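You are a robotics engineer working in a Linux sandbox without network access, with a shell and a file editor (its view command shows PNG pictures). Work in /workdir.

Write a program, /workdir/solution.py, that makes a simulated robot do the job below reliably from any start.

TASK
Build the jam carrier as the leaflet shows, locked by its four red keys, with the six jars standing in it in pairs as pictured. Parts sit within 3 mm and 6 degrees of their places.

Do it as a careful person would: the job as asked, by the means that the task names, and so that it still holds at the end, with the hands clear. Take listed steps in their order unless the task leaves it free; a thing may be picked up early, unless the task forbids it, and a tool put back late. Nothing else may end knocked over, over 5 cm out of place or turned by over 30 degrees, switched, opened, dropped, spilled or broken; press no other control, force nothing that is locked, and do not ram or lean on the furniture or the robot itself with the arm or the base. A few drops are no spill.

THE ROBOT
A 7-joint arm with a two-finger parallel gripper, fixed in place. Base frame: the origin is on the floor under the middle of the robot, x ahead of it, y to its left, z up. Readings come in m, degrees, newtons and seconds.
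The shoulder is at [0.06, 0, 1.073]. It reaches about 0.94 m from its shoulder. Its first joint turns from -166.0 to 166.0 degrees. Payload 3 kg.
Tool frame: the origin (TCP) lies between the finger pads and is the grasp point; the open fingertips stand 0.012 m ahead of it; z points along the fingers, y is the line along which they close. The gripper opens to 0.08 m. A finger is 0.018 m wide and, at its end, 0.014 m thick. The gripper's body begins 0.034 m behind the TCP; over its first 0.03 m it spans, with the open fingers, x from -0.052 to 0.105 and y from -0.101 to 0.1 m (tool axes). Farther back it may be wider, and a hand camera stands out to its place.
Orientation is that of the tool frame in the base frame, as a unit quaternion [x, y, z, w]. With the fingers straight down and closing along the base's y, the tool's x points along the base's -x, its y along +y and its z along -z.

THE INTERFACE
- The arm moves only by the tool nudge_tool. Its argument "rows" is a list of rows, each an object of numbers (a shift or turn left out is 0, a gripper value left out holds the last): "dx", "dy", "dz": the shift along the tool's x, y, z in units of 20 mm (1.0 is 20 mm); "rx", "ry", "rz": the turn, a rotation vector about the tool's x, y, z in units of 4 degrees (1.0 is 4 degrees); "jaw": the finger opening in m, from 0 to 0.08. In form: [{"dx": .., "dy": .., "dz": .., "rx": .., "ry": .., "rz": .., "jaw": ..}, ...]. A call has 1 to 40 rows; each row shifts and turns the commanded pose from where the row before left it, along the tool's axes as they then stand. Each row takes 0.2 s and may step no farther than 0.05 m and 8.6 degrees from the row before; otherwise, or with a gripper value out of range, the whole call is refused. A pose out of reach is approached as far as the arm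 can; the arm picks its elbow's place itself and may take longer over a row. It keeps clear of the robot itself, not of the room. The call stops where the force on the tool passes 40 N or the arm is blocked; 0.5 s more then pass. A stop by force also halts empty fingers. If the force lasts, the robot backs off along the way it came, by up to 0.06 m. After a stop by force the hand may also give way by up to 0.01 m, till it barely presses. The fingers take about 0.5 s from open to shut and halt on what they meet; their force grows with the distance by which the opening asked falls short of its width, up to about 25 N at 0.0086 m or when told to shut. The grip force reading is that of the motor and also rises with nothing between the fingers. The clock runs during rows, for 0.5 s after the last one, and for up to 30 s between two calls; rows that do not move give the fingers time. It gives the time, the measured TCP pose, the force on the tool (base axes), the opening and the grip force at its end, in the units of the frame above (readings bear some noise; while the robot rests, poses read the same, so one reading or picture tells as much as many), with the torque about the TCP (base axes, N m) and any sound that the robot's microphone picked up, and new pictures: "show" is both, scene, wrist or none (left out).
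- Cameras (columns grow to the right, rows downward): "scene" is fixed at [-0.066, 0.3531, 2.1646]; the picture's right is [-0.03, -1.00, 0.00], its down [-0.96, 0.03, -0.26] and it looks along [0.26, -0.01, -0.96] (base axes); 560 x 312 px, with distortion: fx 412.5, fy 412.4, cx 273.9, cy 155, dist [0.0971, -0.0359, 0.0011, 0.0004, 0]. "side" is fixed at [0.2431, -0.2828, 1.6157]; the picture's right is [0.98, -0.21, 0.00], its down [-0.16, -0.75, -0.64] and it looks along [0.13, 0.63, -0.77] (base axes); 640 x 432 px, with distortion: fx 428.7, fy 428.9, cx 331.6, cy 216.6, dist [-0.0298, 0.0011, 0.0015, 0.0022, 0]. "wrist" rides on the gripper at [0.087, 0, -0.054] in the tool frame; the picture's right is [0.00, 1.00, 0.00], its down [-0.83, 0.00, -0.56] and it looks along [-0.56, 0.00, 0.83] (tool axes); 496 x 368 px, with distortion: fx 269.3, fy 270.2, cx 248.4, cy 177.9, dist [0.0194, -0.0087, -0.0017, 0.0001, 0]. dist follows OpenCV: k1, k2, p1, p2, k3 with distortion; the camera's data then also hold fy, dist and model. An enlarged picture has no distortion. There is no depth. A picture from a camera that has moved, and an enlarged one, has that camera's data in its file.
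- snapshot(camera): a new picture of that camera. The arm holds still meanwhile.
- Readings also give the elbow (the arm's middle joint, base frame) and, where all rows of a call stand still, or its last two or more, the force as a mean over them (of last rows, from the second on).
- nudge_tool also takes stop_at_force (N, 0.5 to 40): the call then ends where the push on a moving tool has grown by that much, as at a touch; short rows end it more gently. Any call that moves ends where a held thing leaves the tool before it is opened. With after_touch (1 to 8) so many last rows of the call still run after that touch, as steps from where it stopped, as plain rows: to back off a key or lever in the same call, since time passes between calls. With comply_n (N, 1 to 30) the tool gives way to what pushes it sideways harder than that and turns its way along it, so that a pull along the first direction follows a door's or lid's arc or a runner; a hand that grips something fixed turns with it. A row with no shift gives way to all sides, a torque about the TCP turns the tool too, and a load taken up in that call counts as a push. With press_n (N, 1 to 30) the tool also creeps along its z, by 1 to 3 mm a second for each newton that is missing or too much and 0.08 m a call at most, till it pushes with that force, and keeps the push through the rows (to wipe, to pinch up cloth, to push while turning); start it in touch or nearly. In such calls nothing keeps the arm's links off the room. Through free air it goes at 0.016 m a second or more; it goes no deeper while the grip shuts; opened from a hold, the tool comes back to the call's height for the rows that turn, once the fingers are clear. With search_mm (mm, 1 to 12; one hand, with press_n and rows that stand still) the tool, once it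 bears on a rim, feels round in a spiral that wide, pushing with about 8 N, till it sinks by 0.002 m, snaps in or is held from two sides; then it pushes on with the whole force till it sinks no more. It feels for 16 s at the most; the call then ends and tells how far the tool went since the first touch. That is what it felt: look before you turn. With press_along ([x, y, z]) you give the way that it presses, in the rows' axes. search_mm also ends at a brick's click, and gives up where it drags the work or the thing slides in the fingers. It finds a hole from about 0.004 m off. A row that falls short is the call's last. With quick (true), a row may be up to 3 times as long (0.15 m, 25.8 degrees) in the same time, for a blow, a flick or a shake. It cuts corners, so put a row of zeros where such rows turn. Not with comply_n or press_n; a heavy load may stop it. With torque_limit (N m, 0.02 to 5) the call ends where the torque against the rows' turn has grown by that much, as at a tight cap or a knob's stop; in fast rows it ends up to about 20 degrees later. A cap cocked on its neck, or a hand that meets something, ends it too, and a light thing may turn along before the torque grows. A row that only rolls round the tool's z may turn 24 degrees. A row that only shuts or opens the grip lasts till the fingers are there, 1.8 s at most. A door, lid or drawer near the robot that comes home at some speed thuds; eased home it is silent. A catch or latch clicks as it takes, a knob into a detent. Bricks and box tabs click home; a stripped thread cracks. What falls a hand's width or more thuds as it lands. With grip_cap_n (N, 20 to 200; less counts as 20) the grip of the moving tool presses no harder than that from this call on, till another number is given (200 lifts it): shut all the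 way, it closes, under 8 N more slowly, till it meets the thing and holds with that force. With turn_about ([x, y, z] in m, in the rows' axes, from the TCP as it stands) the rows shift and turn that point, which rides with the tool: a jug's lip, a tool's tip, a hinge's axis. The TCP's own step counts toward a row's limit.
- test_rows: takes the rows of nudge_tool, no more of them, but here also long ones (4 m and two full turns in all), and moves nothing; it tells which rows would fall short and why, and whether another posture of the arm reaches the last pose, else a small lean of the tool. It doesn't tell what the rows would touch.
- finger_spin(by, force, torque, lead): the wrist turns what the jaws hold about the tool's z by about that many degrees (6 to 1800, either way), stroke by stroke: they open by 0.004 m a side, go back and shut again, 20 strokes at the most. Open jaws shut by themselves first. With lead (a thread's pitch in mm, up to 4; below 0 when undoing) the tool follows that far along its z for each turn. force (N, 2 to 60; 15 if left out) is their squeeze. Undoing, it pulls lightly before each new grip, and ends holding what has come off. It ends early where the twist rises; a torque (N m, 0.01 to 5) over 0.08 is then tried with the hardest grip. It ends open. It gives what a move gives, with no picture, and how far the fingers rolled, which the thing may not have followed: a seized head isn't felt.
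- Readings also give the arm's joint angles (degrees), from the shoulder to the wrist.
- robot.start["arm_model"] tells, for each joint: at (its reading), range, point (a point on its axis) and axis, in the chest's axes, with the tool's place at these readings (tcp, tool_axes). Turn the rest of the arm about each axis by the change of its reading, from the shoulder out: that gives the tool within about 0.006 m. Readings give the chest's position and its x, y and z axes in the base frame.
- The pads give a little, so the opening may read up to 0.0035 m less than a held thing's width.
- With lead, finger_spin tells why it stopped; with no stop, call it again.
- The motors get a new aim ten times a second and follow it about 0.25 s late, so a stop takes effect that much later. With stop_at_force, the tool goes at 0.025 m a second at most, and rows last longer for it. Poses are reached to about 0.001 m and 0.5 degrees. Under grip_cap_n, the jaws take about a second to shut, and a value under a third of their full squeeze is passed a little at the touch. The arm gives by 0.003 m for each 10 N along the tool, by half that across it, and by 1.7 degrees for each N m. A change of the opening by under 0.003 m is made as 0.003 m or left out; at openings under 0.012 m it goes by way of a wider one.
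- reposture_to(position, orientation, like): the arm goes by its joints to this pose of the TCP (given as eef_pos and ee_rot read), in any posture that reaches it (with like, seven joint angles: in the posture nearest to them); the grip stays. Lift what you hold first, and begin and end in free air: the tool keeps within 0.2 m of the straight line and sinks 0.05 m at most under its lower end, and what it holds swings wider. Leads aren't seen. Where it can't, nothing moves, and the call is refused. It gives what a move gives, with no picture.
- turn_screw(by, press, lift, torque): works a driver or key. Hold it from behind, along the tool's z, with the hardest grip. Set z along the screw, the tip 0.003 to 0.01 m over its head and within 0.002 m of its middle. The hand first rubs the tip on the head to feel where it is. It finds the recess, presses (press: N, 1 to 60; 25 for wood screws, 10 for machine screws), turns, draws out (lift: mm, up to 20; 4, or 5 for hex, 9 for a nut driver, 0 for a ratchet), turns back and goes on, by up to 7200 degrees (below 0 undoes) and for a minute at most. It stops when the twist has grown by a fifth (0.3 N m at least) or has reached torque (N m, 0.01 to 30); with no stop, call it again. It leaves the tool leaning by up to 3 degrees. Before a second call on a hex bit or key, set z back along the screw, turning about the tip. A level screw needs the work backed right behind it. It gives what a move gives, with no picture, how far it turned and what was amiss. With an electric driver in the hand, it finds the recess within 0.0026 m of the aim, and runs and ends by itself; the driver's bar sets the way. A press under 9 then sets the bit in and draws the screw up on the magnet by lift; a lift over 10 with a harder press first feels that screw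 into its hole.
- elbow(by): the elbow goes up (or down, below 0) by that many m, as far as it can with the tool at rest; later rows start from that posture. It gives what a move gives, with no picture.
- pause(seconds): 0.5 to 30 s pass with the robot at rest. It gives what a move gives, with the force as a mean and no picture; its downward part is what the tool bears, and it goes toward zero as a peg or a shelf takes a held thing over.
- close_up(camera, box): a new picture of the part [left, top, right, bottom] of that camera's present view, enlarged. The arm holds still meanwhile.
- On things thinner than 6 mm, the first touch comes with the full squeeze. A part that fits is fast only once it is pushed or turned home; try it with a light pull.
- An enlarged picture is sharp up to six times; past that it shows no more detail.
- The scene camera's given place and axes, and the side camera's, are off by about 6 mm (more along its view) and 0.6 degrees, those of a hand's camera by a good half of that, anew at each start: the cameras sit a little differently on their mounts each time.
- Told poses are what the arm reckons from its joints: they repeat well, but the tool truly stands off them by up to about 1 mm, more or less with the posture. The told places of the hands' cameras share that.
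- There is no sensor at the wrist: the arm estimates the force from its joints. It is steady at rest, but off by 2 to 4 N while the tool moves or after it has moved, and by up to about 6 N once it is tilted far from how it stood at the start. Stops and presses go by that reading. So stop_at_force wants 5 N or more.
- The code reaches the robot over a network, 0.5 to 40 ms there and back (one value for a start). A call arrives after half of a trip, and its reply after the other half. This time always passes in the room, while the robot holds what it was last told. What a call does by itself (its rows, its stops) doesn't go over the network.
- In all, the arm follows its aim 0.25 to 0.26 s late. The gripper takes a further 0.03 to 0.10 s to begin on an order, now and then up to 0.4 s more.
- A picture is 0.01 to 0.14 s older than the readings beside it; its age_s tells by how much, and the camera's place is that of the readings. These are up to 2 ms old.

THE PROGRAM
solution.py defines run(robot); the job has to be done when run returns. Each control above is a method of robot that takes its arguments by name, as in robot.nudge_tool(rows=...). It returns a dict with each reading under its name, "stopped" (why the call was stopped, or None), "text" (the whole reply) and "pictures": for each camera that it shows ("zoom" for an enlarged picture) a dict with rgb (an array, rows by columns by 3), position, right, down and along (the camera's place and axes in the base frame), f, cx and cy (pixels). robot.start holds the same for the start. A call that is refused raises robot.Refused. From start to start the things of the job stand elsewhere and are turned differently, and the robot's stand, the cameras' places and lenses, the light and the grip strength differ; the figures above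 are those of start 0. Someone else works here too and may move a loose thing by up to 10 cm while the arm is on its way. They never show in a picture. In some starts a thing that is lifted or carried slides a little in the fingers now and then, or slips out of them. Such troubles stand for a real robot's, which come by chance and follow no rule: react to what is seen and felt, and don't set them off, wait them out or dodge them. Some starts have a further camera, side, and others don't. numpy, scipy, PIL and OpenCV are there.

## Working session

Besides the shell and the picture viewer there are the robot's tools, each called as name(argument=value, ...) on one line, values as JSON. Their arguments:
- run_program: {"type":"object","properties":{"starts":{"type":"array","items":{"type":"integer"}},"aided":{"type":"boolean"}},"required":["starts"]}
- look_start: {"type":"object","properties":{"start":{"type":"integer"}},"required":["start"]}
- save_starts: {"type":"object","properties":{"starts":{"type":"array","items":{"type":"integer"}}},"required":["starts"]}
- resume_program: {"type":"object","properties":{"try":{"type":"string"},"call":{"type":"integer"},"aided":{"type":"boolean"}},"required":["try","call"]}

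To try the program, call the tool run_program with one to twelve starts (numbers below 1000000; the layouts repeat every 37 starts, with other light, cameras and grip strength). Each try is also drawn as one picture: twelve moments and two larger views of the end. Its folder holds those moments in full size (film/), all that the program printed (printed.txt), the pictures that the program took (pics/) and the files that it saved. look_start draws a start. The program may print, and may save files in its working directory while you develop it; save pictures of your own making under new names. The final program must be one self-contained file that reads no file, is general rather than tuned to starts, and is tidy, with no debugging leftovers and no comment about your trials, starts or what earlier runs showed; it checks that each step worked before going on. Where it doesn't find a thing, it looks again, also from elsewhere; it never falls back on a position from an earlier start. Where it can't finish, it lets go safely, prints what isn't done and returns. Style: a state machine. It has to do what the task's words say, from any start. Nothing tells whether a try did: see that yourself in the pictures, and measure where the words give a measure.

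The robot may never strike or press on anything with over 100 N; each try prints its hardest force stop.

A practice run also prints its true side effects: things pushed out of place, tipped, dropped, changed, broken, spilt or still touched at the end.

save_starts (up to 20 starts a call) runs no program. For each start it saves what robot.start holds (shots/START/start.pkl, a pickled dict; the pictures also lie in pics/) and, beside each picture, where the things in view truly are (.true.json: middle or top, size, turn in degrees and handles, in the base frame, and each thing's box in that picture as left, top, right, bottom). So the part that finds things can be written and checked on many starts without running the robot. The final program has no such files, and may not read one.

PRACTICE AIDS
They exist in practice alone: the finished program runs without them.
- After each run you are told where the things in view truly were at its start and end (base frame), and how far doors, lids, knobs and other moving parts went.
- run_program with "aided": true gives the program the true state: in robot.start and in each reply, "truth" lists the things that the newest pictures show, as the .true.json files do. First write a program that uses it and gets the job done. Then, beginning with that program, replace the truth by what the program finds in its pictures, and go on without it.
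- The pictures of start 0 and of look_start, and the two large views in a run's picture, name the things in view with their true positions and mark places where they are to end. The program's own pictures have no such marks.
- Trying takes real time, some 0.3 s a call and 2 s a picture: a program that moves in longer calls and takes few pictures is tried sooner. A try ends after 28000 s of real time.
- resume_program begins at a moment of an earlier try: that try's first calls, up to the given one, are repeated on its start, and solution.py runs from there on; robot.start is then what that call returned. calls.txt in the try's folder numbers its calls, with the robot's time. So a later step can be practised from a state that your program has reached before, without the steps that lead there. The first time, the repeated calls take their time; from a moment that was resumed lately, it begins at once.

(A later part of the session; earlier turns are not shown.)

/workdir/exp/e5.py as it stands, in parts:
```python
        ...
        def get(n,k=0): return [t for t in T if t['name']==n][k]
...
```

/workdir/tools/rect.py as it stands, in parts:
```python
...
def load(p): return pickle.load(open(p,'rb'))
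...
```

```bash
cd /workdir && ls && cat exp/lib0.py && cat exp/e5.py && cat tools/mont.py tools/rect.py
```

```text
exp
pics
runs
shots
solution.py
start0
tools
import numpy as np, pickle, time, os
from scipy.spatial.transform import Rotation as Rot
from PIL import Image
R0=np.diag([-1.,1.,-1.])
def Rz(a): return Rot.from_euler('z',a,degrees=True).as_matrix()
def Ry(a): return Rot.from_euler('y',a,degrees=True).as_matrix()
def Rx(a): return Rot.from_euler('x',a,degrees=True).as_matrix()
def down(yaw): return Rz(yaw)@R0
CAMP=np.array([0.087,0,-0.054]); _a=np.radians(34.0)
CAMR=np.array([[0,1,0],[-np.cos(_a),0,-np.sin(_a)],[-np.sin(_a),0,np.cos(_a)]]).T
class Arm:
    def __init__(s,robot):
        s.r=robot; s.upd(robot.start); s.jaw=0.08; s.log=[]
    def upd(s,r):
        s.last=r; s.p=np.array(r['eef_pos']); s.R=Rot.from_quat(r['ee_rot']).as_matrix(); s.q=np.array(r['joint angles']); return r
    def rows(s,p,R,step=0.04,turn=7.0):
        rv=Rot.from_matrix(s.R.T@R).as_rotvec()
        n=max(1,int(np.ceil(max(np.linalg.norm(p-s.p)/step,np.degrees(np.linalg.norm(rv))/turn))))
        out=[]
        for i in range(n):
            Ri=s.R@Rot.from_rotvec(rv*i/n).as_matrix()
            d=Ri.T@(p-s.p)/n/0.02; w=np.degrees(rv)/n/4
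            out.append(dict(dx=d[0],dy=d[1],dz=d[2],rx=w[0],ry=w[1],rz=w[2],jaw=s.jaw))
        return [{k:float(v) for k,v in o.items()} for o in out]
    def go(s,p,R=None,step=0.04,turn=7.0,**kw):
        p=np.array(p,float); R=s.R if R is None else R
        rows=s.rows(p,R,step,turn)
        while rows:
            r=s.upd(s.r.nudge_tool(rows=rows[:40],**kw)); rows=rows[40:]
            if r['stopped']: print('STOP',r['stopped']); break
        e=s.p-p; a=np.degrees(Rot.from_matrix(R.T@s.R).magnitude())
        print('go',np.round(p,4),'err',np.round(e*1000,1),round(a,2),'q',s.q,'F',r['wrist_force'],'t',r['clock'])
        return r
    def grip(s,jaw,**kw):
        s.jaw=jaw
        r=s.upd(s.r.nudge_tool(rows=[dict(jaw=jaw)],**kw)); print('grip',jaw,r['finger_gap'],r['finger_force'],r['wrist_force']); return r
    def view(s,target,dist,az,el):
        a,e=np.radians(az),np.radians(el)
        along=np.array([np.cos(a)*np.cos(e),np.sin(a)*np.cos(e),-np.sin(e)]); right=np.array([np.sin(a),-np.cos(a),0]); dn=np.cross(along,right)
        C=np.c_[-right,-dn,along]
        R=C@CAMR.T
        return np.array(target)-along*dist-R@CAMP,R
    def keep(s,name,pic,r=None):
        d=dict(pic); d['name']=name; d['eef']=s.p.copy(); d['R']=s.R.copy(); d['q']=s.q.copy(); d['gap']=s.last['finger_gap']
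        pickle.dump(d,open(name+'.pkl','wb')); Image.fromarray(pic['rgb']).save(name+'.png'); return d
    def snap(s,name,cam='wrist'):
        r=s.r.snapshot(camera=cam); return s.keep(name,r['pictures'][cam])
    def zoom(s,name,cam,box):
        r=s.r.close_up(camera=cam,box=[float(b) for b in box]); return s.keep(name,r['pictures']['zoom'])
    def zoom_at(s,name,cam,pt,mag):
        c=s.r.start['pictures'][cam]; h,w=c['rgb'].shape[:2]
        if cam=='wrist': P=s.p+s.R@CAMP; C=s.R@CAMR
        else: P=c['position']; C=np.c_[c['right'],c['down'],c['along']]
        v=C.T@(np.array(pt)-P); u=c['f']*v[0]/v[2]+c['cx']; vv=c['f']*v[1]/v[2]+c['cy']
        bw,bh=w/mag/2,h/mag/2
        u=np.clip(u,bw,w-bw); vv=np.clip(vv,bh,h-bh)
        return s.zoom(name,cam,[u-bw,vv-bh,u+bw,vv+bh])
class Kin:
    def __init__(s,st):
        m=st['arm_model']; s.at=np.radians(m['at']); s.lim=np.radians(m['range']); s.c=np.array(st['chest position']); A=np.array(st['chest axes']).T
        s.pt=np.array(m['point'])@A.T+s.c; ax=np.array(m['axis'])@A.T; s.ax=ax/np.linalg.norm(ax,axis=1)[:,None]
        s.tcp=A@np.array(m['tcp'])+s.c; s.R=Rot.from_matrix(A@np.array(m['tool_axes']).T).as_matrix()
    def fk(s,q):
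        R=np.eye(3); t=np.zeros(3); P=[];W=[]
        Q=Rot.from_rotvec(s.ax*(q-s.at)[:,None]).as_matrix()
        for i in range(7):
            P.append(R@s.pt[i]+t); W.append(R@s.ax[i])
            t=t+R@(s.pt[i]-Q[i]@s.pt[i]); R=R@Q[i]
        p=R@s.tcp+t; P=np.array(P); W=np.array(W)
        return p,R@s.R,np.r_[np.cross(W,p-P).T,W.T],P
    def ik(s,p,R,q0=None):
        az=np.arctan2(p[1],p[0]-0.06); best=None
        for q7 in ([-150,-45,60] if q0 is None else [0]):
            q=np.array([az,0.2,0,2.0,0,1.0,np.radians(q7)]) if q0 is None else np.radians(q0)
            for it in range(60):
                a,B,J,_=s.fk(q); e=np.r_[p-a,0.3*Rot.from_matrix(R@B.T).as_rotvec()]; J[3:]*=0.3
                Ji=J.T@np.linalg.inv(J@J.T+1e-4*np.eye(6)); z=np.zeros(7); z[2]=-0.3*q[2]
                dq=Ji@e+(z-Ji@J@z)*(it<45); dq*=min(1,0.4/np.abs(dq).max()); q=np.clip(q+dq,s.lim[:,0]+0.03,s.lim[:,1]-0.03)
            c=np.linalg.norm(e)*1000+abs(q[2])
            if best is None or c<best[0]: best=(c,np.degrees(q),np.linalg.norm(e))
        return best[1],best[2]
def travel(A,p,R):
    K=Kin(A.r.start); q,e=K.ik(np.array(p,float),R)
    try:
        r=A.upd(A.r.reposture_to(position=[float(x) for x in p],orientation=[float(x) for x in Rot.from_matrix(R).as_quat()],like=[float(x) for x in q]))
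    except A.r.Refused as x:
        print('REFUSED',x,q,e); return False
    print('travel',np.round(p,3),'ik',np.round(q),round(e,4),'->',A.q,'err',np.round((A.p-p)*1000,1),'t',r['clock'],r['stopped']); return True
def run(robot):
    A=Arm(robot)
    T=robot.start['truth']; pickle.dump(T,open('truth.pkl','wb'))
    import builtins,io,contextlib
    with contextlib.redirect_stdout(io.StringIO()) as buf:
        def get(n,k=0): return [t for t in T if t['name']==n][k]
        def azof(p): return np.degrees(np.arctan2(p[1],p[0]-0.06))
        c=robot.start['pictures']['scene']; P=np.array(c['position']);a=np.array(c['along']); az0=azof(P+a*(0.74-P[2])/a[2])
        def look(name,X,d,az,el,first=False):
            p,R=A.view(X,d,az,el)
            if travel(A,p,R): A.snap(name)
        for k,da in enumerate([35,0,-35]):
            a=np.radians(az0+da); look(f'sv{k}',[0.06+0.58*np.cos(a),0.58*np.sin(a),0.74],0.53,az0+da,70)
        F=np.array(get('carrier floor')['centre']); a=azof(F)
        for k,(da,el,d) in enumerate([(0,56,0.36),(-75,65,0.36),(0,85,0.30),(75,65,0.36)]):
            look(f'fl{k}',F,d,a+da,el)
        E=(np.array(get('carrier end',0)['centre'])+get('carrier end',1)['centre'])/2
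        look('er0',E,0.36,azof(E),56); look('er1',E,0.36,azof(E)+40,50)
        S=np.array(get('long divider')['centre']); look('sr0',S,0.33,azof(S),62); look('sr1',S,0.33,get('long divider')['yaw']+180,62)
        for k in (1,2):
            K=np.array(get('wooden key',k)['centre']); look(f'key{k}a',K,0.26,azof(K)-35,56); look(f'key{k}b',K,0.26,azof(K)+35,56)
    open('log.txt','w').write(buf.getvalue())
import sys
from PIL import Image, ImageDraw
def mont(paths,out,cols=2,scale=1.0,labels=None):
    ims=[Image.open(n).convert('RGB') if isinstance(n,str) else Image.fromarray(n) for n in paths]
    if scale!=1: ims=[i.resize((int(i.width*scale),int(i.height*scale)),Image.LANCZOS) for i in ims]
    w=max(i.width for i in ims);h=max(i.height for i in ims)
    M=Image.new('RGB',(w*cols,h*((len(ims)+cols-1)//cols)))
    d=ImageDraw.Draw(M)
    for k,i in enumerate(ims):
        M.paste(i,((k%cols)*w,(k//cols)*h))
        lab=labels[k] if labels else (paths[k][-28:] if isinstance(paths[k],str) else str(k))
        d.text(((k%cols)*w+3,(k//cols)*h+3),lab,fill=(255,255,0))
    M.save(out)
if __name__=='__main__':
    mont(sys.argv[4:],sys.argv[1],int(sys.argv[2]),float(sys.argv[3]))
import pickle,numpy as np,cv2
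def load(p): return pickle.load(open(p,'rb'))
def proj(d,X):
    C=np.c_[d['right'],d['down'],d['along']]; v=(X-d['position'])@C
    x=v[...,0]/v[...,2]; y=v[...,1]/v[...,2]
    if 'dist' in d:
        k1,k2,p1,p2,k3=d['dist']; r=x*x+y*y; g=1+k1*r+k2*r*r
        x,y=x*g+2*p1*x*y+p2*(r+2*x*x),y*g+p1*(r+2*y*y)+2*p2*x*y
    return d['f']*x+d['cx'],d.get('fy',d['f'])*y+d['cy']
def rect(d,O,U,V,ur,vr,s=5):
    u=np.arange(ur[0]*s,ur[1]*s)/s/1000; v=np.arange(vr[0]*s,vr[1]*s)/s/1000
    X=O+u[None,:,None]*U+v[:,None,None]*V
    a,b=proj(d,X)
    return cv2.remap(d['rgb'],a.astype('f4'),b.astype('f4'),cv2.INTER_CUBIC)
```

```bash
cd /workdir && ls runs && ls runs/007_start1 && cat runs/007_start1/log.txt && python3 -c "
import json
d=json.load(open('shots/1/pics/000_scene.true.json'))
print(json.dumps(d)[:3000])
"
```

```text
002_start0
003_start0
004_start0
005_start4
005_start5
005_start7
006_start4
007_start1
007_start11
007_start13
007_start16
007_start17
007_start19
007_start2
007_start3
007_start4
007_start5
007_start6
007_start8
calls.txt
er0.pkl
er0.png
er1.pkl
er1.png
film
film.png
fl0.pkl
fl0.png
fl1.pkl
fl1.png
fl2.pkl
fl2.png
fl3.pkl
fl3.png
key1a.pkl
key1a.png
key1b.pkl
key1b.png
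key2a.pkl
key2a.png
key2b.pkl
key2b.png
log.txt
pics
printed.txt
solution.py
sr0.pkl
sr0.png
sr1.pkl
sr1.png
sv0.pkl
sv0.png
sv1.pkl
sv1.png
sv2.pkl
sv2.png
truth.pkl
travel [0.181 0.454 1.165] ik [ 75.  -7.  -0. 111.  -0.  90.  -0.] 0.0 -> [ 68.1  -7.1   6.5 110.7   0.8  90.6  -0.5] err [-0.  -0.1 -0.2] t 2.7 None
travel [0.42  0.303 1.165] ik [ 40.  -7.  -0. 111.  -0.  90.  -0.] 0.0 -> [ 3.970e+01 -7.200e+00  3.000e-01  1.109e+02 -1.000e-01  9.040e+01
 -2.000e-01] err [ 0.3 -0.9 -0.3] t 4.5 None
travel [0.528 0.042 1.165] ik [  5.  -7.  -0. 111.  -0.  90.  -0.] 0.0 -> [ 5.600e+00 -7.000e+00 -4.000e-01  1.106e+02  1.000e-01  9.060e+01
  1.000e-01] err [ 0.4  1.  -0.1] t 7.1 None
travel [0.298 0.335 0.996] ik [ 55. -18.  -0. 150.  -0.  48.  -0.] 0.0 -> [ 52.6 -17.7   2.1 149.7   0.6  48.1  -0.2] err [ 0.2  0.1 -0.2] t 10.1 None
travel [0.294 0.454 1.011] ik [ 60.  -1.  -0. 129.  11.  54.  74.] 0.0 -> [ 53.3  -1.3   6.9 129.2  11.2  54.2  73.9] err [0.6 0.2 0.1] t 12.7 None
travel [0.378 0.447 0.961] ik [55. 24. -0. 99. -0. 86. -0.] 0.0 -> [51.3 24.4  3.8 98.9 -1.2 85.6  1. ] err [ 0.1  0.  -0.3] t 15.3 None
travel [0.412 0.37  1.011] ik [ 49.  -1.   0. 129. -11.  54. -74.] 0.0 -> [ 44.   -1.4   5.  129.3 -10.9  54.  -74.2] err [ 0.1 -0.1  0.4] t 17.9 None
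travel [0.302 0.59  1.071] ik [68. 16. -0. 98. -0. 67. -0.] 0.0 -> [63.1 15.9  5.1 97.5 -1.4 66.9  1. ] err [-0.3  0.2 -0.1] t 20.5 None
travel [0.388 0.563 1.058] ik [ 59.  16.   0. 100.   5.  60. -51.] 0.0 -> [ 55.1  16.5   3.9  99.6   4.1  60.1 -50.9] err [ 0.3 -0.3  0.1] t 22.7 None
travel [0.097 0.588 0.998] ik [ 86.  14.  -0. 110.  -0.  62.  -0.] 0.0 -> [ 84.   14.6   2.5 109.3  -0.8  62.3   0.5] err [ 0.1  0.3 -0.3] t 24.7 None
travel [0.153 0.609 0.998] ik [ 82.  18.   0. 105.  -5.  61. -49.] 0.0 -> [ 80.1  17.6   2.7 105.4  -6.5  60.8 -48. ] err [ 0.1  0.2 -0.4] t 26.7 None
travel [0.557 0.246 0.921] ik [ 26.  13.   0. 126.  -0.  41.  38.] 0.0 -> [ 27.4  12.9  -1.1 125.9   0.   41.1  38.7] err [-0.  -0.4  0.5] t 29.7 None
travel [0.583 0.185 0.921] ik [ 19.  13.  -0. 126.  -0.  41. -38.] 0.0 -> [ 19.   13.1   0.4 125.7   0.   41.4 -38.4] err [ 0.2 -0.2 -0.1] t 32.4 None
travel [0.514 0.159 0.925] ik [ 19.   2.   0. 140.  -0.  38.  39.] 0.0 -> [ 2.390e+01  2.100e+00 -4.600e+00  1.403e+02 -1.000e-01  3.760e+01
  3.900e+01] err [ 0.8 -0.4  0.4] t 35.0 None
travel [0.532 0.094 0.925] ik [ 11.   2.  -0. 140.  -0.  38. -39.] 0.0 -> [ 17.4   2.   -6.2 140.5   0.7  37.6 -39.3] err [ 0.  -0.7  0.1] t 37.7 None
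{"time_s": 0.0, "things": [{"name": "carrier floor", "centre": [0.364, 0.428, 0.752], "size": [0.254, 0.136, 0.024], "yaw": -38.0, "tilt": 0, "foot_top_z": [0.74, 0.764], "box": [213, 134, 271, 173]}, {"name": "carrier end", "centre": [0.329, 0.677, 0.827], "size": [0.156, 0.01, 0.159], "yaw": -42.0, "tilt": 0, "foot_top_z": [0.748, 0.907], "box": [195, 92, 232, 113]}, {"name": "carrier side", "centre": [0.13, 0.69, 0.771], "size": [0.226, 0.008, 0.046], "yaw": -46.0, "tilt": 0, "foot_top_z": [0.748, 0.794], "box": [146, 107, 197, 131]}, {"name": "short divider", "centre": [0.023, 0.685, 0.766], "size": [0.118, 0.004, 0.036], "yaw": -46.0, "tilt": 0, "foot_top_z": [0.748, 0.784], "box": [135, 122, 164, 135]}, {"name": "carrier end", "centre": [0.362, 0.715, 0.827], "size": [0.156, 0.01, 0.159], "yaw": -42.0, "tilt": 0, "foot_top_z": [0.748, 0.907], "box": [199, 81, 235, 103]}, {"name": "carrier side", "centre": [0.159, 0.717, 0.771], "size": [0.226, 0.008, 0.046], "yaw": -46.0, "tilt": 0, "foot_top_z": [0.748, 0.794], "box": [150, 99, 201, 123]}, {"name": "short divider", "centre": [0.122, 0.583, 0.766], "size": [0.118, 0.004, 0.036], "yaw": -46.0, "tilt": 0, "foot_top_z": [0.748, 0.784], "box": [164, 135, 192, 148]}, {"name": "long divider", "centre": [0.102, 0.662, 0.769], "size": [0.178, 0.004, 0.042], "yaw": -46.0, "tilt": 0, "foot_top_z": [0.748, 0.79], "box": [147, 118, 188, 136]}, {"name": "handle bar", "centre": [0.653, 0.524, 0.748], "size": [0.254, 0.02, 0.016], "yaw": -51.0, "tilt": 0, "foot_top_z": [0.74, 0.756], "box": [268, 98, 318, 126]}, {"name": "wooden key", "centre": [0.504, 0.215, 0.763], "size": [0.016, 0.016, 0.038], "yaw": -50.0, "tilt": 0, "foot_top_z": [0.744, 0.782]}, {"name": "wooden key", "centre": [0.614, 0.234, 0.759], "size": [0.016, 0.016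, 0.038], "yaw": -150.0, "tilt": 0, "foot_top_z": [0.74, 0.778]}, {"name": "wooden key", "centre": [0.569, 0.139, 0.763], "size": [0.016, 0.016, 0.038], "yaw": -50.0, "tilt": 0, "foot_top_z": [0.744, 0.782]}, {"name": "wooden key", "centre": [0.602, 0.101, 0.763], "size": [0.016, 0.016, 0.038], "yaw": -50.0, "tilt": 0, "foot_top_z": [0.744, 0.782]}, {"name": "damson jam jar", "centre": [0.843, 0.406, 0.777], "size": [0.052, 0.052, 0.074], "yaw": 149.0, "tilt": 0, "foot_top_z": [0.74, 0.814], "box": [335, 109, 350, 124]}, {"name": "damson jam jar", "centre": [0.562, 0.478, 0.777], "size": [0.052, 0.052, 0.074], "yaw": -145.0, "tilt": 0, "foot_top_z": [0.74, 0.814], "box": [272, 119, 284, 133]}, {"name": "quince jam jar", "centre": [0.762, 0.252, 0.777], "size": [0.052, 0.052, 0.074], "yaw": -162.0, "tilt": 0, "foot_top_z": [0.74, 0.814], "box": [333, 149, 348, 161]}]}
```

```bash
cd /workdir && mkdir -p pics && python3 tools/mont.py pics/m.png 3 1.0 runs/007_start1/sv{0,1,2}.png runs/007_start2/sv{0,1,2}.png runs/007_start17/sv{0,1,2}.png
```

```text
(no output)
```

View /workdir/pics/m.png

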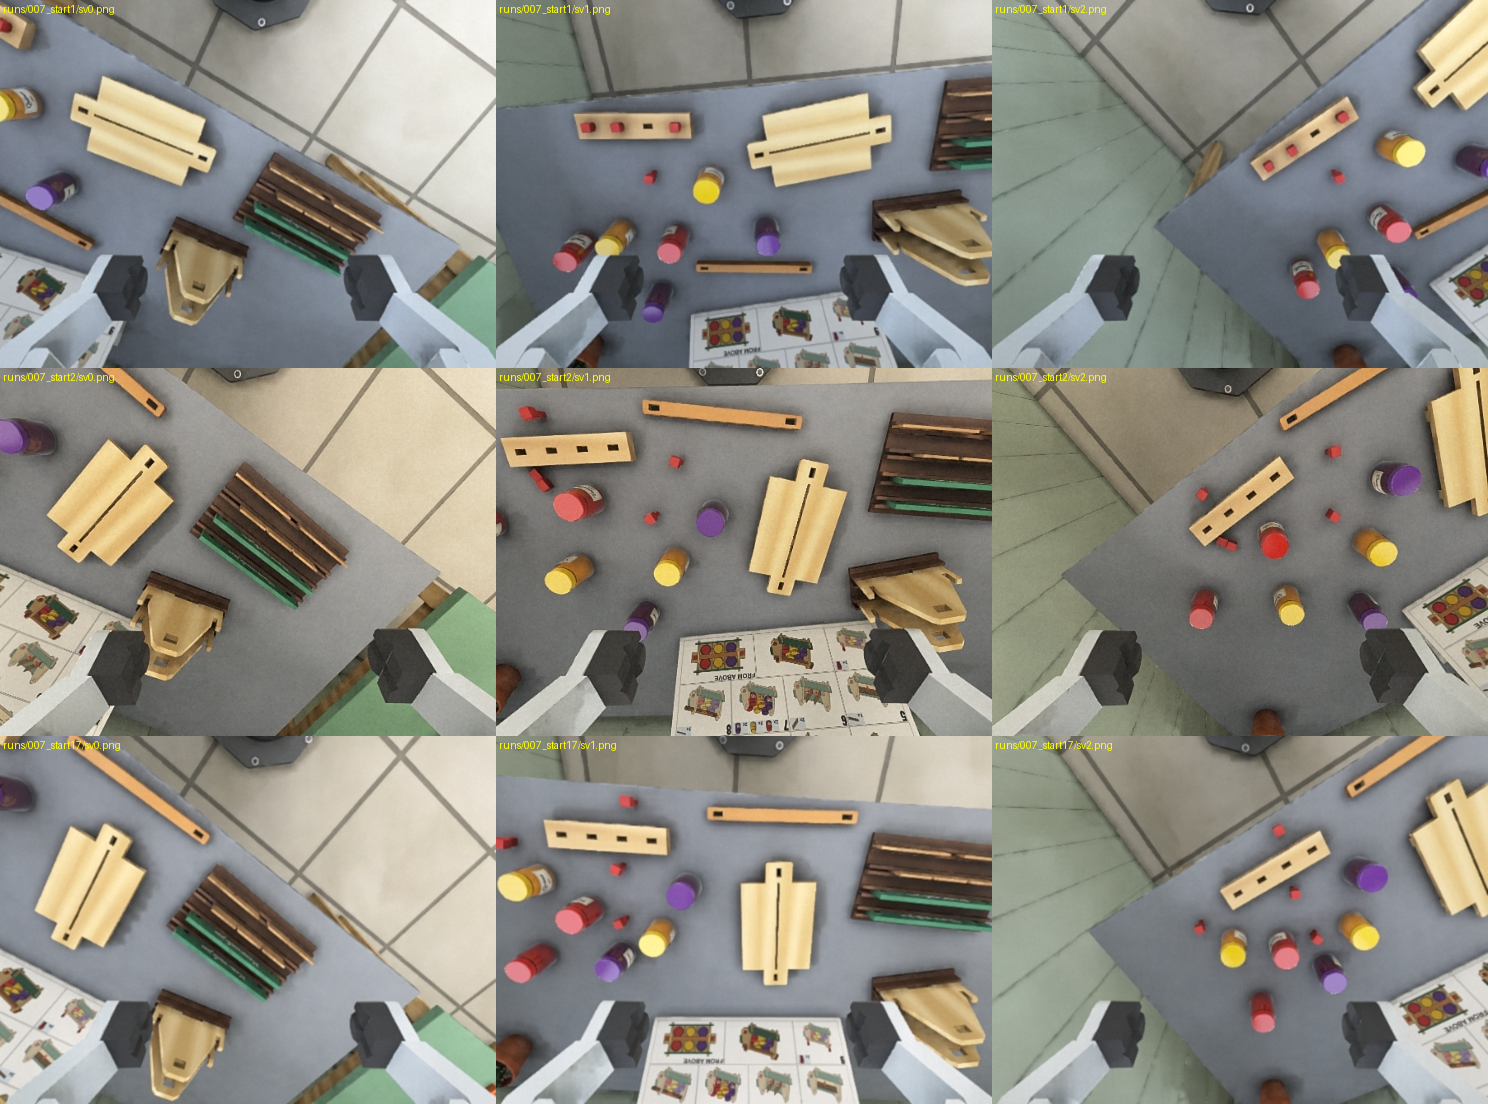

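```bash
cd /workdir && python3 tools/mont.py pics/m.png 4 1.0 runs/007_start1/{fl0,fl1,fl2,fl3,er0,er1,sr0,sr1}.png runs/007_start2/{key1a,key1b,key2a,key2b}.png
```

```text
(no output)
```

View /workdir/pics/m.png

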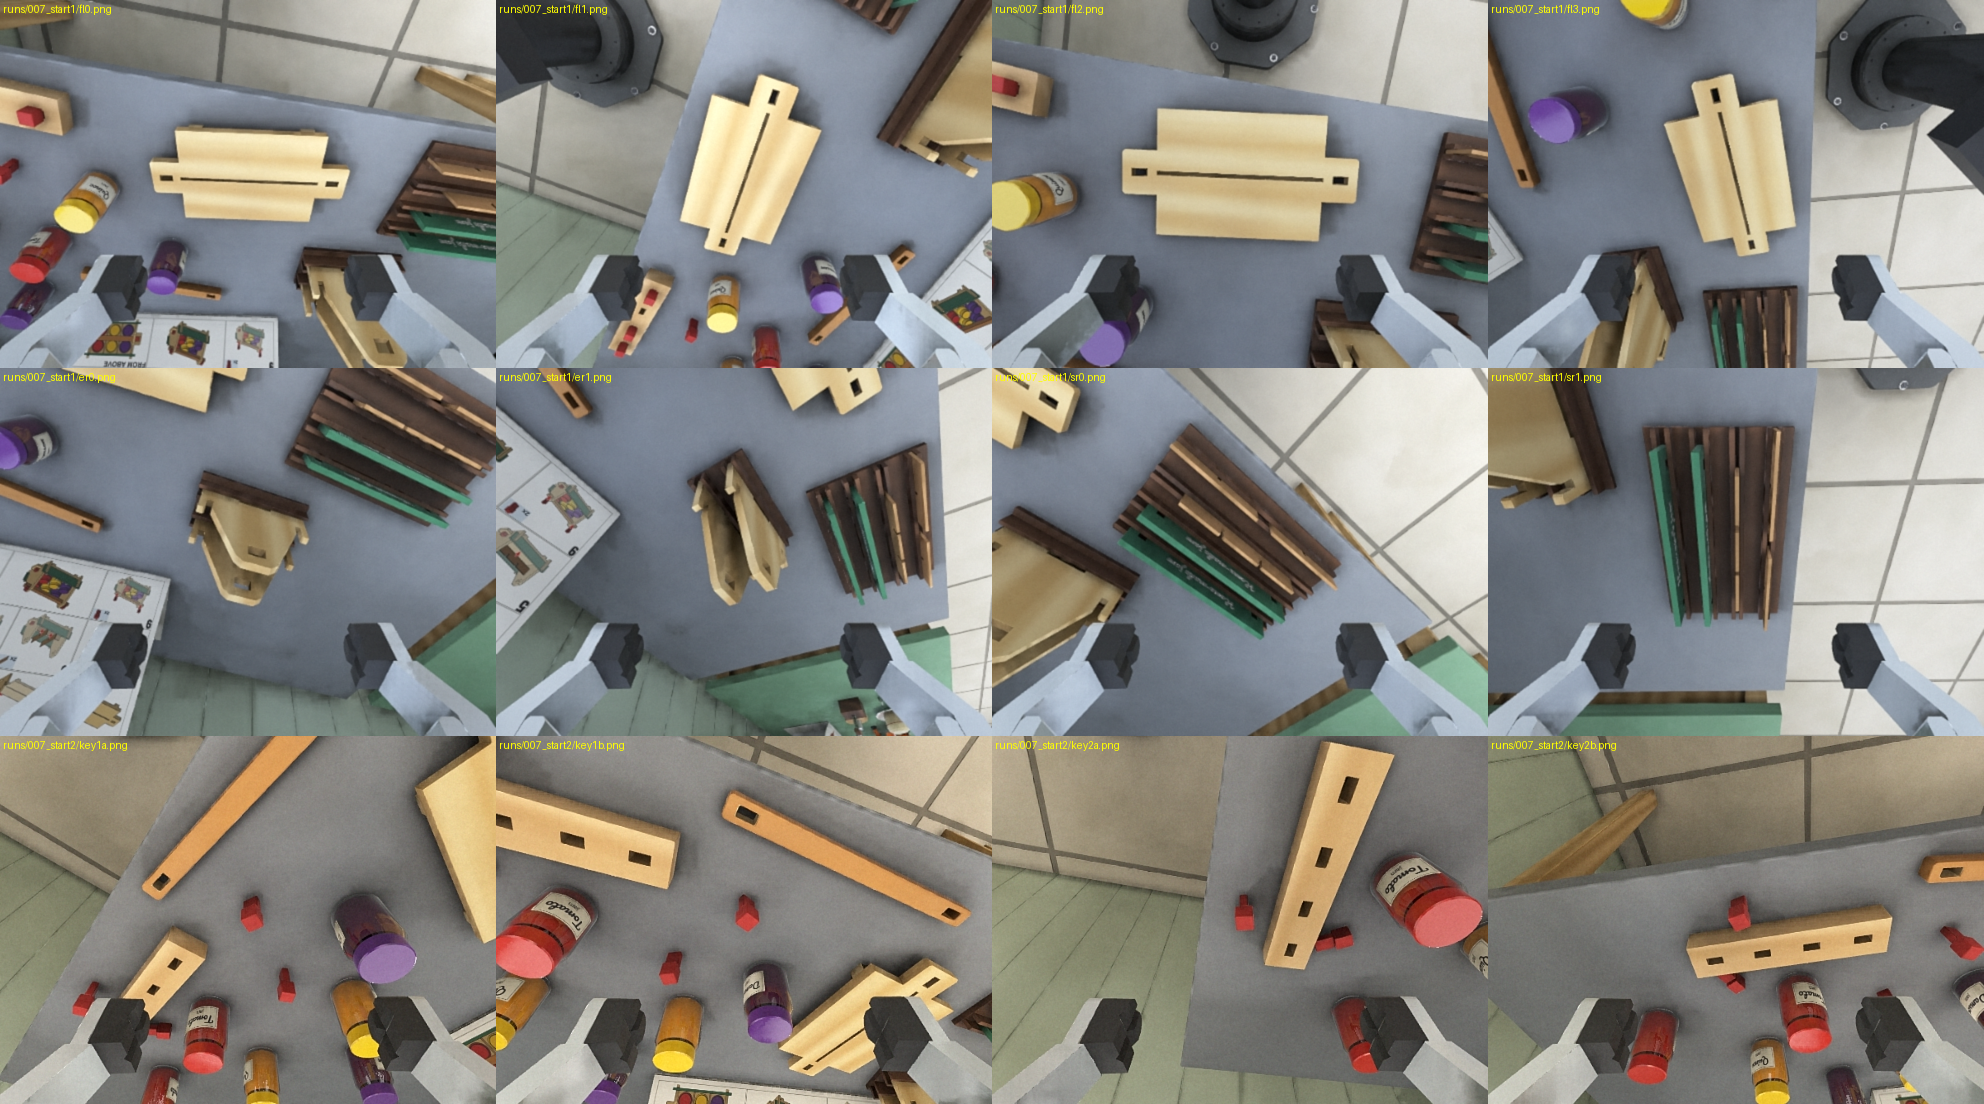

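```bash
cd /workdir && python3 - <<'E'
import pickle,numpy as np,glob
from scipy.spatial.transform import Rotation as Rot
np.set_printoptions(precision=4,suppress=True,linewidth=200)
for s in [1,2,3,4,5,6,8,11,13,16,17,19]:
    P=[];Q=[]
    for f in glob.glob(f'runs/007_start{s}/*[0-9ab].pkl'):
        d=pickle.load(open(f,'rb'))
        C=np.c_[d['right'],d['down'],d['along']]
        P.append(d['R'].T@(d['position']-d['eef'])); Q.append(Rot.from_matrix(d['R'].T@C))
    m=Rot.concatenate(Q).mean().as_matrix()
    print(s,np.mean(P,0)*1000,np.std(P,0)*1000,m[:,2],m[:,0],d['f'],d['fy'],d['cx'],d['cy'],d['dist'])
st=pickle.load(open('shots/1/start.pkl','rb'))
print(st.keys()); print(st['arm_model']); print({k:(v if k!='rgb' else 0) for k,v in st['pictures']['wrist'].items()})
print(st['text'][:1500])
E
```

```text
1 [ 87.1276  -0.1276 -53.7256] [0.2467 0.5141 0.1649] [-0.562  -0.0017  0.8271] [-0.0003  1.      0.0019] 269.3 270.2 248.4 177.9 [ 0.0194 -0.0087 -0.0017  0.0001  0.    ]
2 [ 86.7058  -0.4916 -53.8853] [0.5973 0.3804 0.1651] [-0.5624 -0.0003  0.8269] [-0.001   1.     -0.0003] 269.3 270.2 248.4 177.9 [ 0.0194 -0.0087 -0.0017  0.0001  0.    ]
3 [ 86.8667  -0.4529 -53.8117] [0.4985 0.3604 0.2086] [-0.5631  0.0012  0.8264] [ 0.0006  1.     -0.001 ] 269.3 270.2 248.4 177.9 [ 0.0194 -0.0087 -0.0017  0.0001  0.    ]
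4 [ 87.0564   0.1228 -53.7592] [0.2747 0.5004 0.1901] [-0.562  -0.0001  0.8272] [0.0003 1.     0.0004] 269.3 270.2 248.4 177.9 [ 0.0194 -0.0087 -0.0017  0.0001  0.    ]
5 [ 86.6303   0.5482 -53.8371] [0.499  0.3333 0.1671] [-0.5624 -0.0011  0.8268] [-0.0002  1.      0.0012] 269.3 270.2 248.4 177.9 [ 0.0194 -0.0087 -0.0017  0.0001  0.    ]
6 [ 86.2086   0.1778 -53.8993] [0.2582 0.4721 0.1981] [-0.5623 -0.0009  0.8269] [0.0002 1.     0.0013] 269.3 270.2 248.4 177.9 [ 0.0194 -0.0087 -0.0017  0.0001  0.    ]
8 [ 86.5772   0.3412 -53.8202] [0.5003 0.2056 0.2109] [-0.5621 -0.0001  0.8271] [-0.0009  1.     -0.0005] 269.3 270.2 248.4 177.9 [ 0.0194 -0.0087 -0.0017  0.0001  0.    ]
11 [ 86.1958   0.1802 -53.8817] [0.3022 0.5021 0.2522] [-0.5627  0.0004  0.8267] [0.0014 1.     0.0004] 269.3 270.2 248.4 177.9 [ 0.0194 -0.0087 -0.0017  0.0001  0.    ]
13 [ 86.2908  -0.3788 -53.9187] [0.4057 0.3878 0.1998] [-0.5618 -0.0009  0.8272] [-0.0017  1.     -0.    ] 269.3 270.2 248.4 177.9 [ 0.0194 -0.0087 -0.0017  0.0001  0.    ]
16 [ 86.587   -0.5157 -53.7619] [0.4447 0.2624 0.1151] [-0.5626  0.0002  0.8267] [-0.0004  1.     -0.0005] 269.3 270.2 248.4 177.9 [ 0.0194 -0.0087 -0.0017  0.0001  0.    ]
17 [ 86.6016   0.5749 -53.8163] [0.5026 0.3161 0.1557] [-0.5623  0.0007  0.8269] [ 0.0004  1.     -0.0005] 269.3 270.2 248.4 177.9 [ 0.0194 -0.0087 -0.0017  0.0001  0.    ]
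19 [ 86.1891   0.1122 -53.8798] [0.3093 0.4253 0.1389] [-0.5633  0.0004  0.8263] [ 0.0004  1.     -0.0002] 269.3 270.2 248.4 177.9 [ 0.0194 -0.0087 -0.0017  0.0001  0.    ]
dict_keys(['stopped', 'text', 'clock', 'eef_pos', 'ee_rot', 'wrist_force', 'ft_torque', 'finger_gap', 'finger_force', 'joint angles', 'elbow', 'chest position', 'chest axes', 'pictures', 'arm_model'])
{'at': [63.99, -14.09, 22.74, 130.9, 6.12, 62.25, 83.29], 'range': [[-164.0, 164.0], [-99.0, 99.0], [-164.0, 164.0], [6.0, 174.0], [-164.0, 164.0], [-33.0, 179.0], [-209.0, 119.0]], 'point': [[0.06, 0.0, 0.0], [0.06, 0.0, 0.0], [0.0263, -0.0691, 0.3065], [0.03, 0.0112, 0.325], [0.0656, 0.3877, 0.2189], [0.0656, 0.3877, 0.2189], [0.0759, 0.4751, 0.1119]], 'axis': [[0.0, 0.0, 1.0], [-0.8987, 0.4385, 0.0], [-0.1067, -0.2187, 0.9699], [-0.9933, 0.0675, -0.0941], [0.1038, 0.879, -0.4654], [-0.9931, 0.1175, 0.0003], [-0.0003, 0.0003, -1.0]], 'slides': [False, False, False, False, False, False, False], 'tcp': [0.0759, 0.4751, 0.0119], 'tool_axes': [[-1.0, 0.0007, 0.0003], [0.0007, 1.0, 0.0003], [-0.0003, 0.0003, -1.0]]}
{'position': array([-0.0109,  0.4744,  1.1389]), 'right': array([ 0.001 ,  1.    , -0.0019]), 'down': array([0.8262, 0.0003, 0.5635]), 'along': array([ 0.5635, -0.0022, -0.8262]), 'f': 269.3, 'cx': 248.4, 'cy': 177.9, 'fy': 270.2, 'dist': array([ 0.0194, -0.0087, -0.0017,  0.0001,  0.    ]), 'model': 'radial', 'age_s': 0.022, 'rgb': 0}
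clock: 0.0
eef_pos: [0.0759, 0.4752, 1.085]
ee_rot: [0.0, 1.0, 0.0, 0.0]
wrist_force: [0.0, 0.0, 0.0]
ft_torque: [0.0, 0.0, 0.0]
finger_gap: 0.0799
finger_force: 0.1
joint angles: [64.0, -14.1, 22.7, 130.9, 6.1, 62.2, 83.3]
elbow: [0.0296, 0.0108, 1.398]
chest position: [-0.0001, 0.0001, 1.073]
chest axes: [[1.0, 0.0, 0.0], [0.0, 1.0, 0.0], [0.0, 0.0, 1.0]]
```

```bash
cd /workdir && python3 - <<'E'
import pickle,numpy as np,glob
from scipy.spatial.transform import Rotation as Rot
np.set_printoptions(precision=2,suppress=True,linewidth=200)
for f in sorted(glob.glob('runs/004_start0/*.pkl'))[:14]+sorted(glob.glob('runs/007_start1/*[0-9ab].pkl')):
    d=pickle.load(open(f,'rb'))
    if not isinstance(d,dict) or 'eef' not in d: continue
    C=np.c_[d['right'],d['down'],d['along']]
    print(f[-20:],1000*d['R'].T@(d['position']-d['eef']),(d['R'].T@C)[:,2]*1000, d.get('age_s'))
for s in range(20):
    st=pickle.load(open(f'shots/{s}/start.pkl','rb')); d=st['pictures']['wrist']; R=Rot.from_quat(st['ee_rot']).as_matrix()
    print(s,1000*R.T@(d['position']-st['eef_pos']),1000*R.T@d['along'],1000*R.T@d['right'],d['f'],d['cx'],d['cy'])
E
cat runs/007_start1/calls.txt | head -5; ls runs/007_start1/pics | head
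```

```text
carrier_end_held.pkl [ 86.21   0.51 -53.57] [-563.13   -0.68  826.37] 0.03
/carrier_end_pre.pkl [ 86.21   0.75 -53.86] [-563.25    1.07  826.27] 0.024
0/carrier_end_s0.pkl [ -0.67 480.01  73.36] [ -77.36 -985.26  152.72] 0.105
0/carrier_end_s1.pkl [481.43   3.78  68.77] [-984.33   70.12  161.92] 0.119
arrier_side_held.pkl [ 85.97   0.61 -53.78] [-563.79    0.31  825.92] 0.026
carrier_side_pre.pkl [ 85.95   0.71 -53.63] [-564.27    0.18  825.57] 0.045
/carrier_side_s0.pkl [  0.15 480.62  14.78] [ -77.57 -984.23  159.08] 0.061
/carrier_side_s1.pkl [480.52   1.01  12.07] [-983.55   75.88  164.02] 0.059
son_jam_jar_held.pkl [ 86.73   0.59 -53.78] [-563.65    1.07  826.04] 0.054
mson_jam_jar_pre.pkl [ 86.32   0.91 -53.66] [-562.23   -0.16  826.91] 0.04
amson_jam_jar_s0.pkl [ -0.33 481.16  29.99] [ -76.59 -984.33  158.92] 0.094
amson_jam_jar_s1.pkl [480.4   -0.72  29.34] [-983.83   78.54  161.06] 0.119
04_start0/erack0.pkl [ 87.53   0.22 -53.74] [-560.61    1.51  828.01] 0.037
04_start0/erack1.pkl [ 86.18   0.54 -53.68] [-563.96    1.85  825.92] 0.023
s/007_start1/er0.pkl [ 87.11   0.26 -53.81] [-561.2    -2.09  827.64] 0.041
s/007_start1/er1.pkl [ 87.35   0.4  -53.65] [-560.79   -0.57  827.93] 0.013
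s/007_start1/fl0.pkl [ 87.4   -0.2  -53.84] [-561.74   -3.05  827.29] 0.036
s/007_start1/fl1.pkl [ 86.82  -1.   -53.94] [-563.15   -0.89  826.39] 0.019
s/007_start1/fl2.pkl [ 87.2   -0.09 -53.45] [-561.6    -3.49  827.39] 0.028
s/007_start1/fl3.pkl [ 87.15   0.43 -53.85] [-560.6    -0.92  828.13] 0.045
007_start1/key1a.pkl [ 86.84  -0.72 -53.59] [-565.24   -2.14  824.95] 0.026
007_start1/key1b.pkl [ 87.22  -0.16 -53.73] [-561.79   -1.51  827.26] 0.015
007_start1/key2a.pkl [ 86.54  -0.74 -53.63] [-563.77   -1.32  825.91] 0.015
007_start1/key2b.pkl [ 87.37  -0.11 -54.05] [-561.87   -2.48  827.15] 0.025
s/007_start1/sr0.pkl [ 87.52   0.25 -53.6 ] [-561.72   -2.15  827.42] 0.024
s/007_start1/sr1.pkl [ 87.01   0.91 -53.62] [-560.49    0.93  828.19] 0.032
s/007_start1/sv0.pkl [ 87.02   0.05 -53.49] [-560.96   -2.43  827.88] 0.015
s/007_start1/sv1.pkl [ 87.08  -0.49 -53.73] [-561.68   -1.48  827.31] 0.04
s/007_start1/sv2.pkl [ 87.27  -0.71 -53.9 ] [-563.27   -2.33  826.28] 0.016
0 [ 87.13   0.19 -53.7 ] [-562.63    0.44  826.63] [   0.92 1000.02   -0.02] 269.3 248.4 177.9
1 [ 86.8  -0.8 -53.9] [-563.5   -2.2  826.2] [  -1.  1000.     1.9] 269.3 248.4 177.9
2 [ 87.39  -0.73 -53.87] [-562.15   -0.47  827.03] [  -0.9 1000.    -0. ] 269.3 248.4 177.9
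3 [ 86.9  -0.7 -54. ] [-563.2    1.7  826.4] [   0.4 1000.    -1.9] 269.3 248.4 177.9
4 [ 87.1  -0.3 -53.8] [-562.3   -1.1  826.9] [  -0.2 1000.     1.3] 269.3 248.4 177.9
5 [ 87.4    0.37 -53.9 ] [-563.9    -1.93  825.8 ] [  -1.8 1000.     1.2] 269.3 248.4 177.9
6 [ 86.3    0.53 -53.6 ] [-564.      0.73  825.8 ] [   1.4 1000.     0.2] 269.3 248.4 177.9
7 [ 86.6   0.8 -53.9] [-561.9   -0.3  827.3] [  -0.6 1000.     0. ] 269.3 248.4 177.9
8 [ 86.8    0.63 -53.8 ] [-562.2    -0.78  827.1 ] [  -0.6 1000.     0.5] 269.3 248.4 177.9
9 [ 86.11  -0.28 -53.93] [-562.56   -0.42  826.78] [  -0.4  1000.01    0.3 ] 269.3 248.4 177.9
10 [ 87.19  -0.5  -53.47] [-562.95   -0.5   826.53] [  -1.2 1000.    -0.3] 269.3 248.4 177.9
11 [ 86.6   0.9 -54. ] [-562.4    1.4  826.9] [   1.8 1000.    -0.5] 269.3 248.4 177.9
12 [ 87.3   0.  -53.7] [-563.3   -0.4  826.2] [  -0.9 1000.    -0.2] 269.3 248.4 177.9
13 [ 85.8  -0.2 -54. ] [-561.5   -2.2  827.5] [  -2.2 1000.     1.2] 269.3 248.4 177.9
14 [ 86.6   0.6 -53.8] [-561.5   -0.1  827.5] [  -1.3 1000.    -0.9] 269.3 248.4 177.9
15 [ 85.8    0.11 -53.6 ] [-563.2    -0.85  826.4 ] [  -0.7 1000.     0.6] 269.3 248.4 177.9
16 [ 85.9  -0.7 -53.8] [-561.3    1.3  827.6] [   0.1 1000.    -1.5] 269.3 248.4 177.9
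17 [ 87.2   0.6 -53.9] [-562.    -0.2  827.1] [   0.9 1000.     0.8] 269.3 248.4 177.9
18 [ 86.3  -0.1 -53.7] [-561.4    0.   827.6] [   0.7 1000.     0.4] 269.3 248.4 177.9
19 [ 86.7    0.27 -53.6 ] [-563.4     2.43  826.1 ] [   0.8 1000.    -2.3] 269.3 248.4 177.9
1 2.7 s reposture_to
2 2.7 s snapshot
3 4.5 s reposture_to
4 4.5 s snapshot
5 7.1 s reposture_to
000_scene.json
000_scene.png
000_side.json
000_side.png
000_wrist.json
000_wrist.png
002_wrist.json
002_wrist.png
004_wrist.json
004_wrist.png
```

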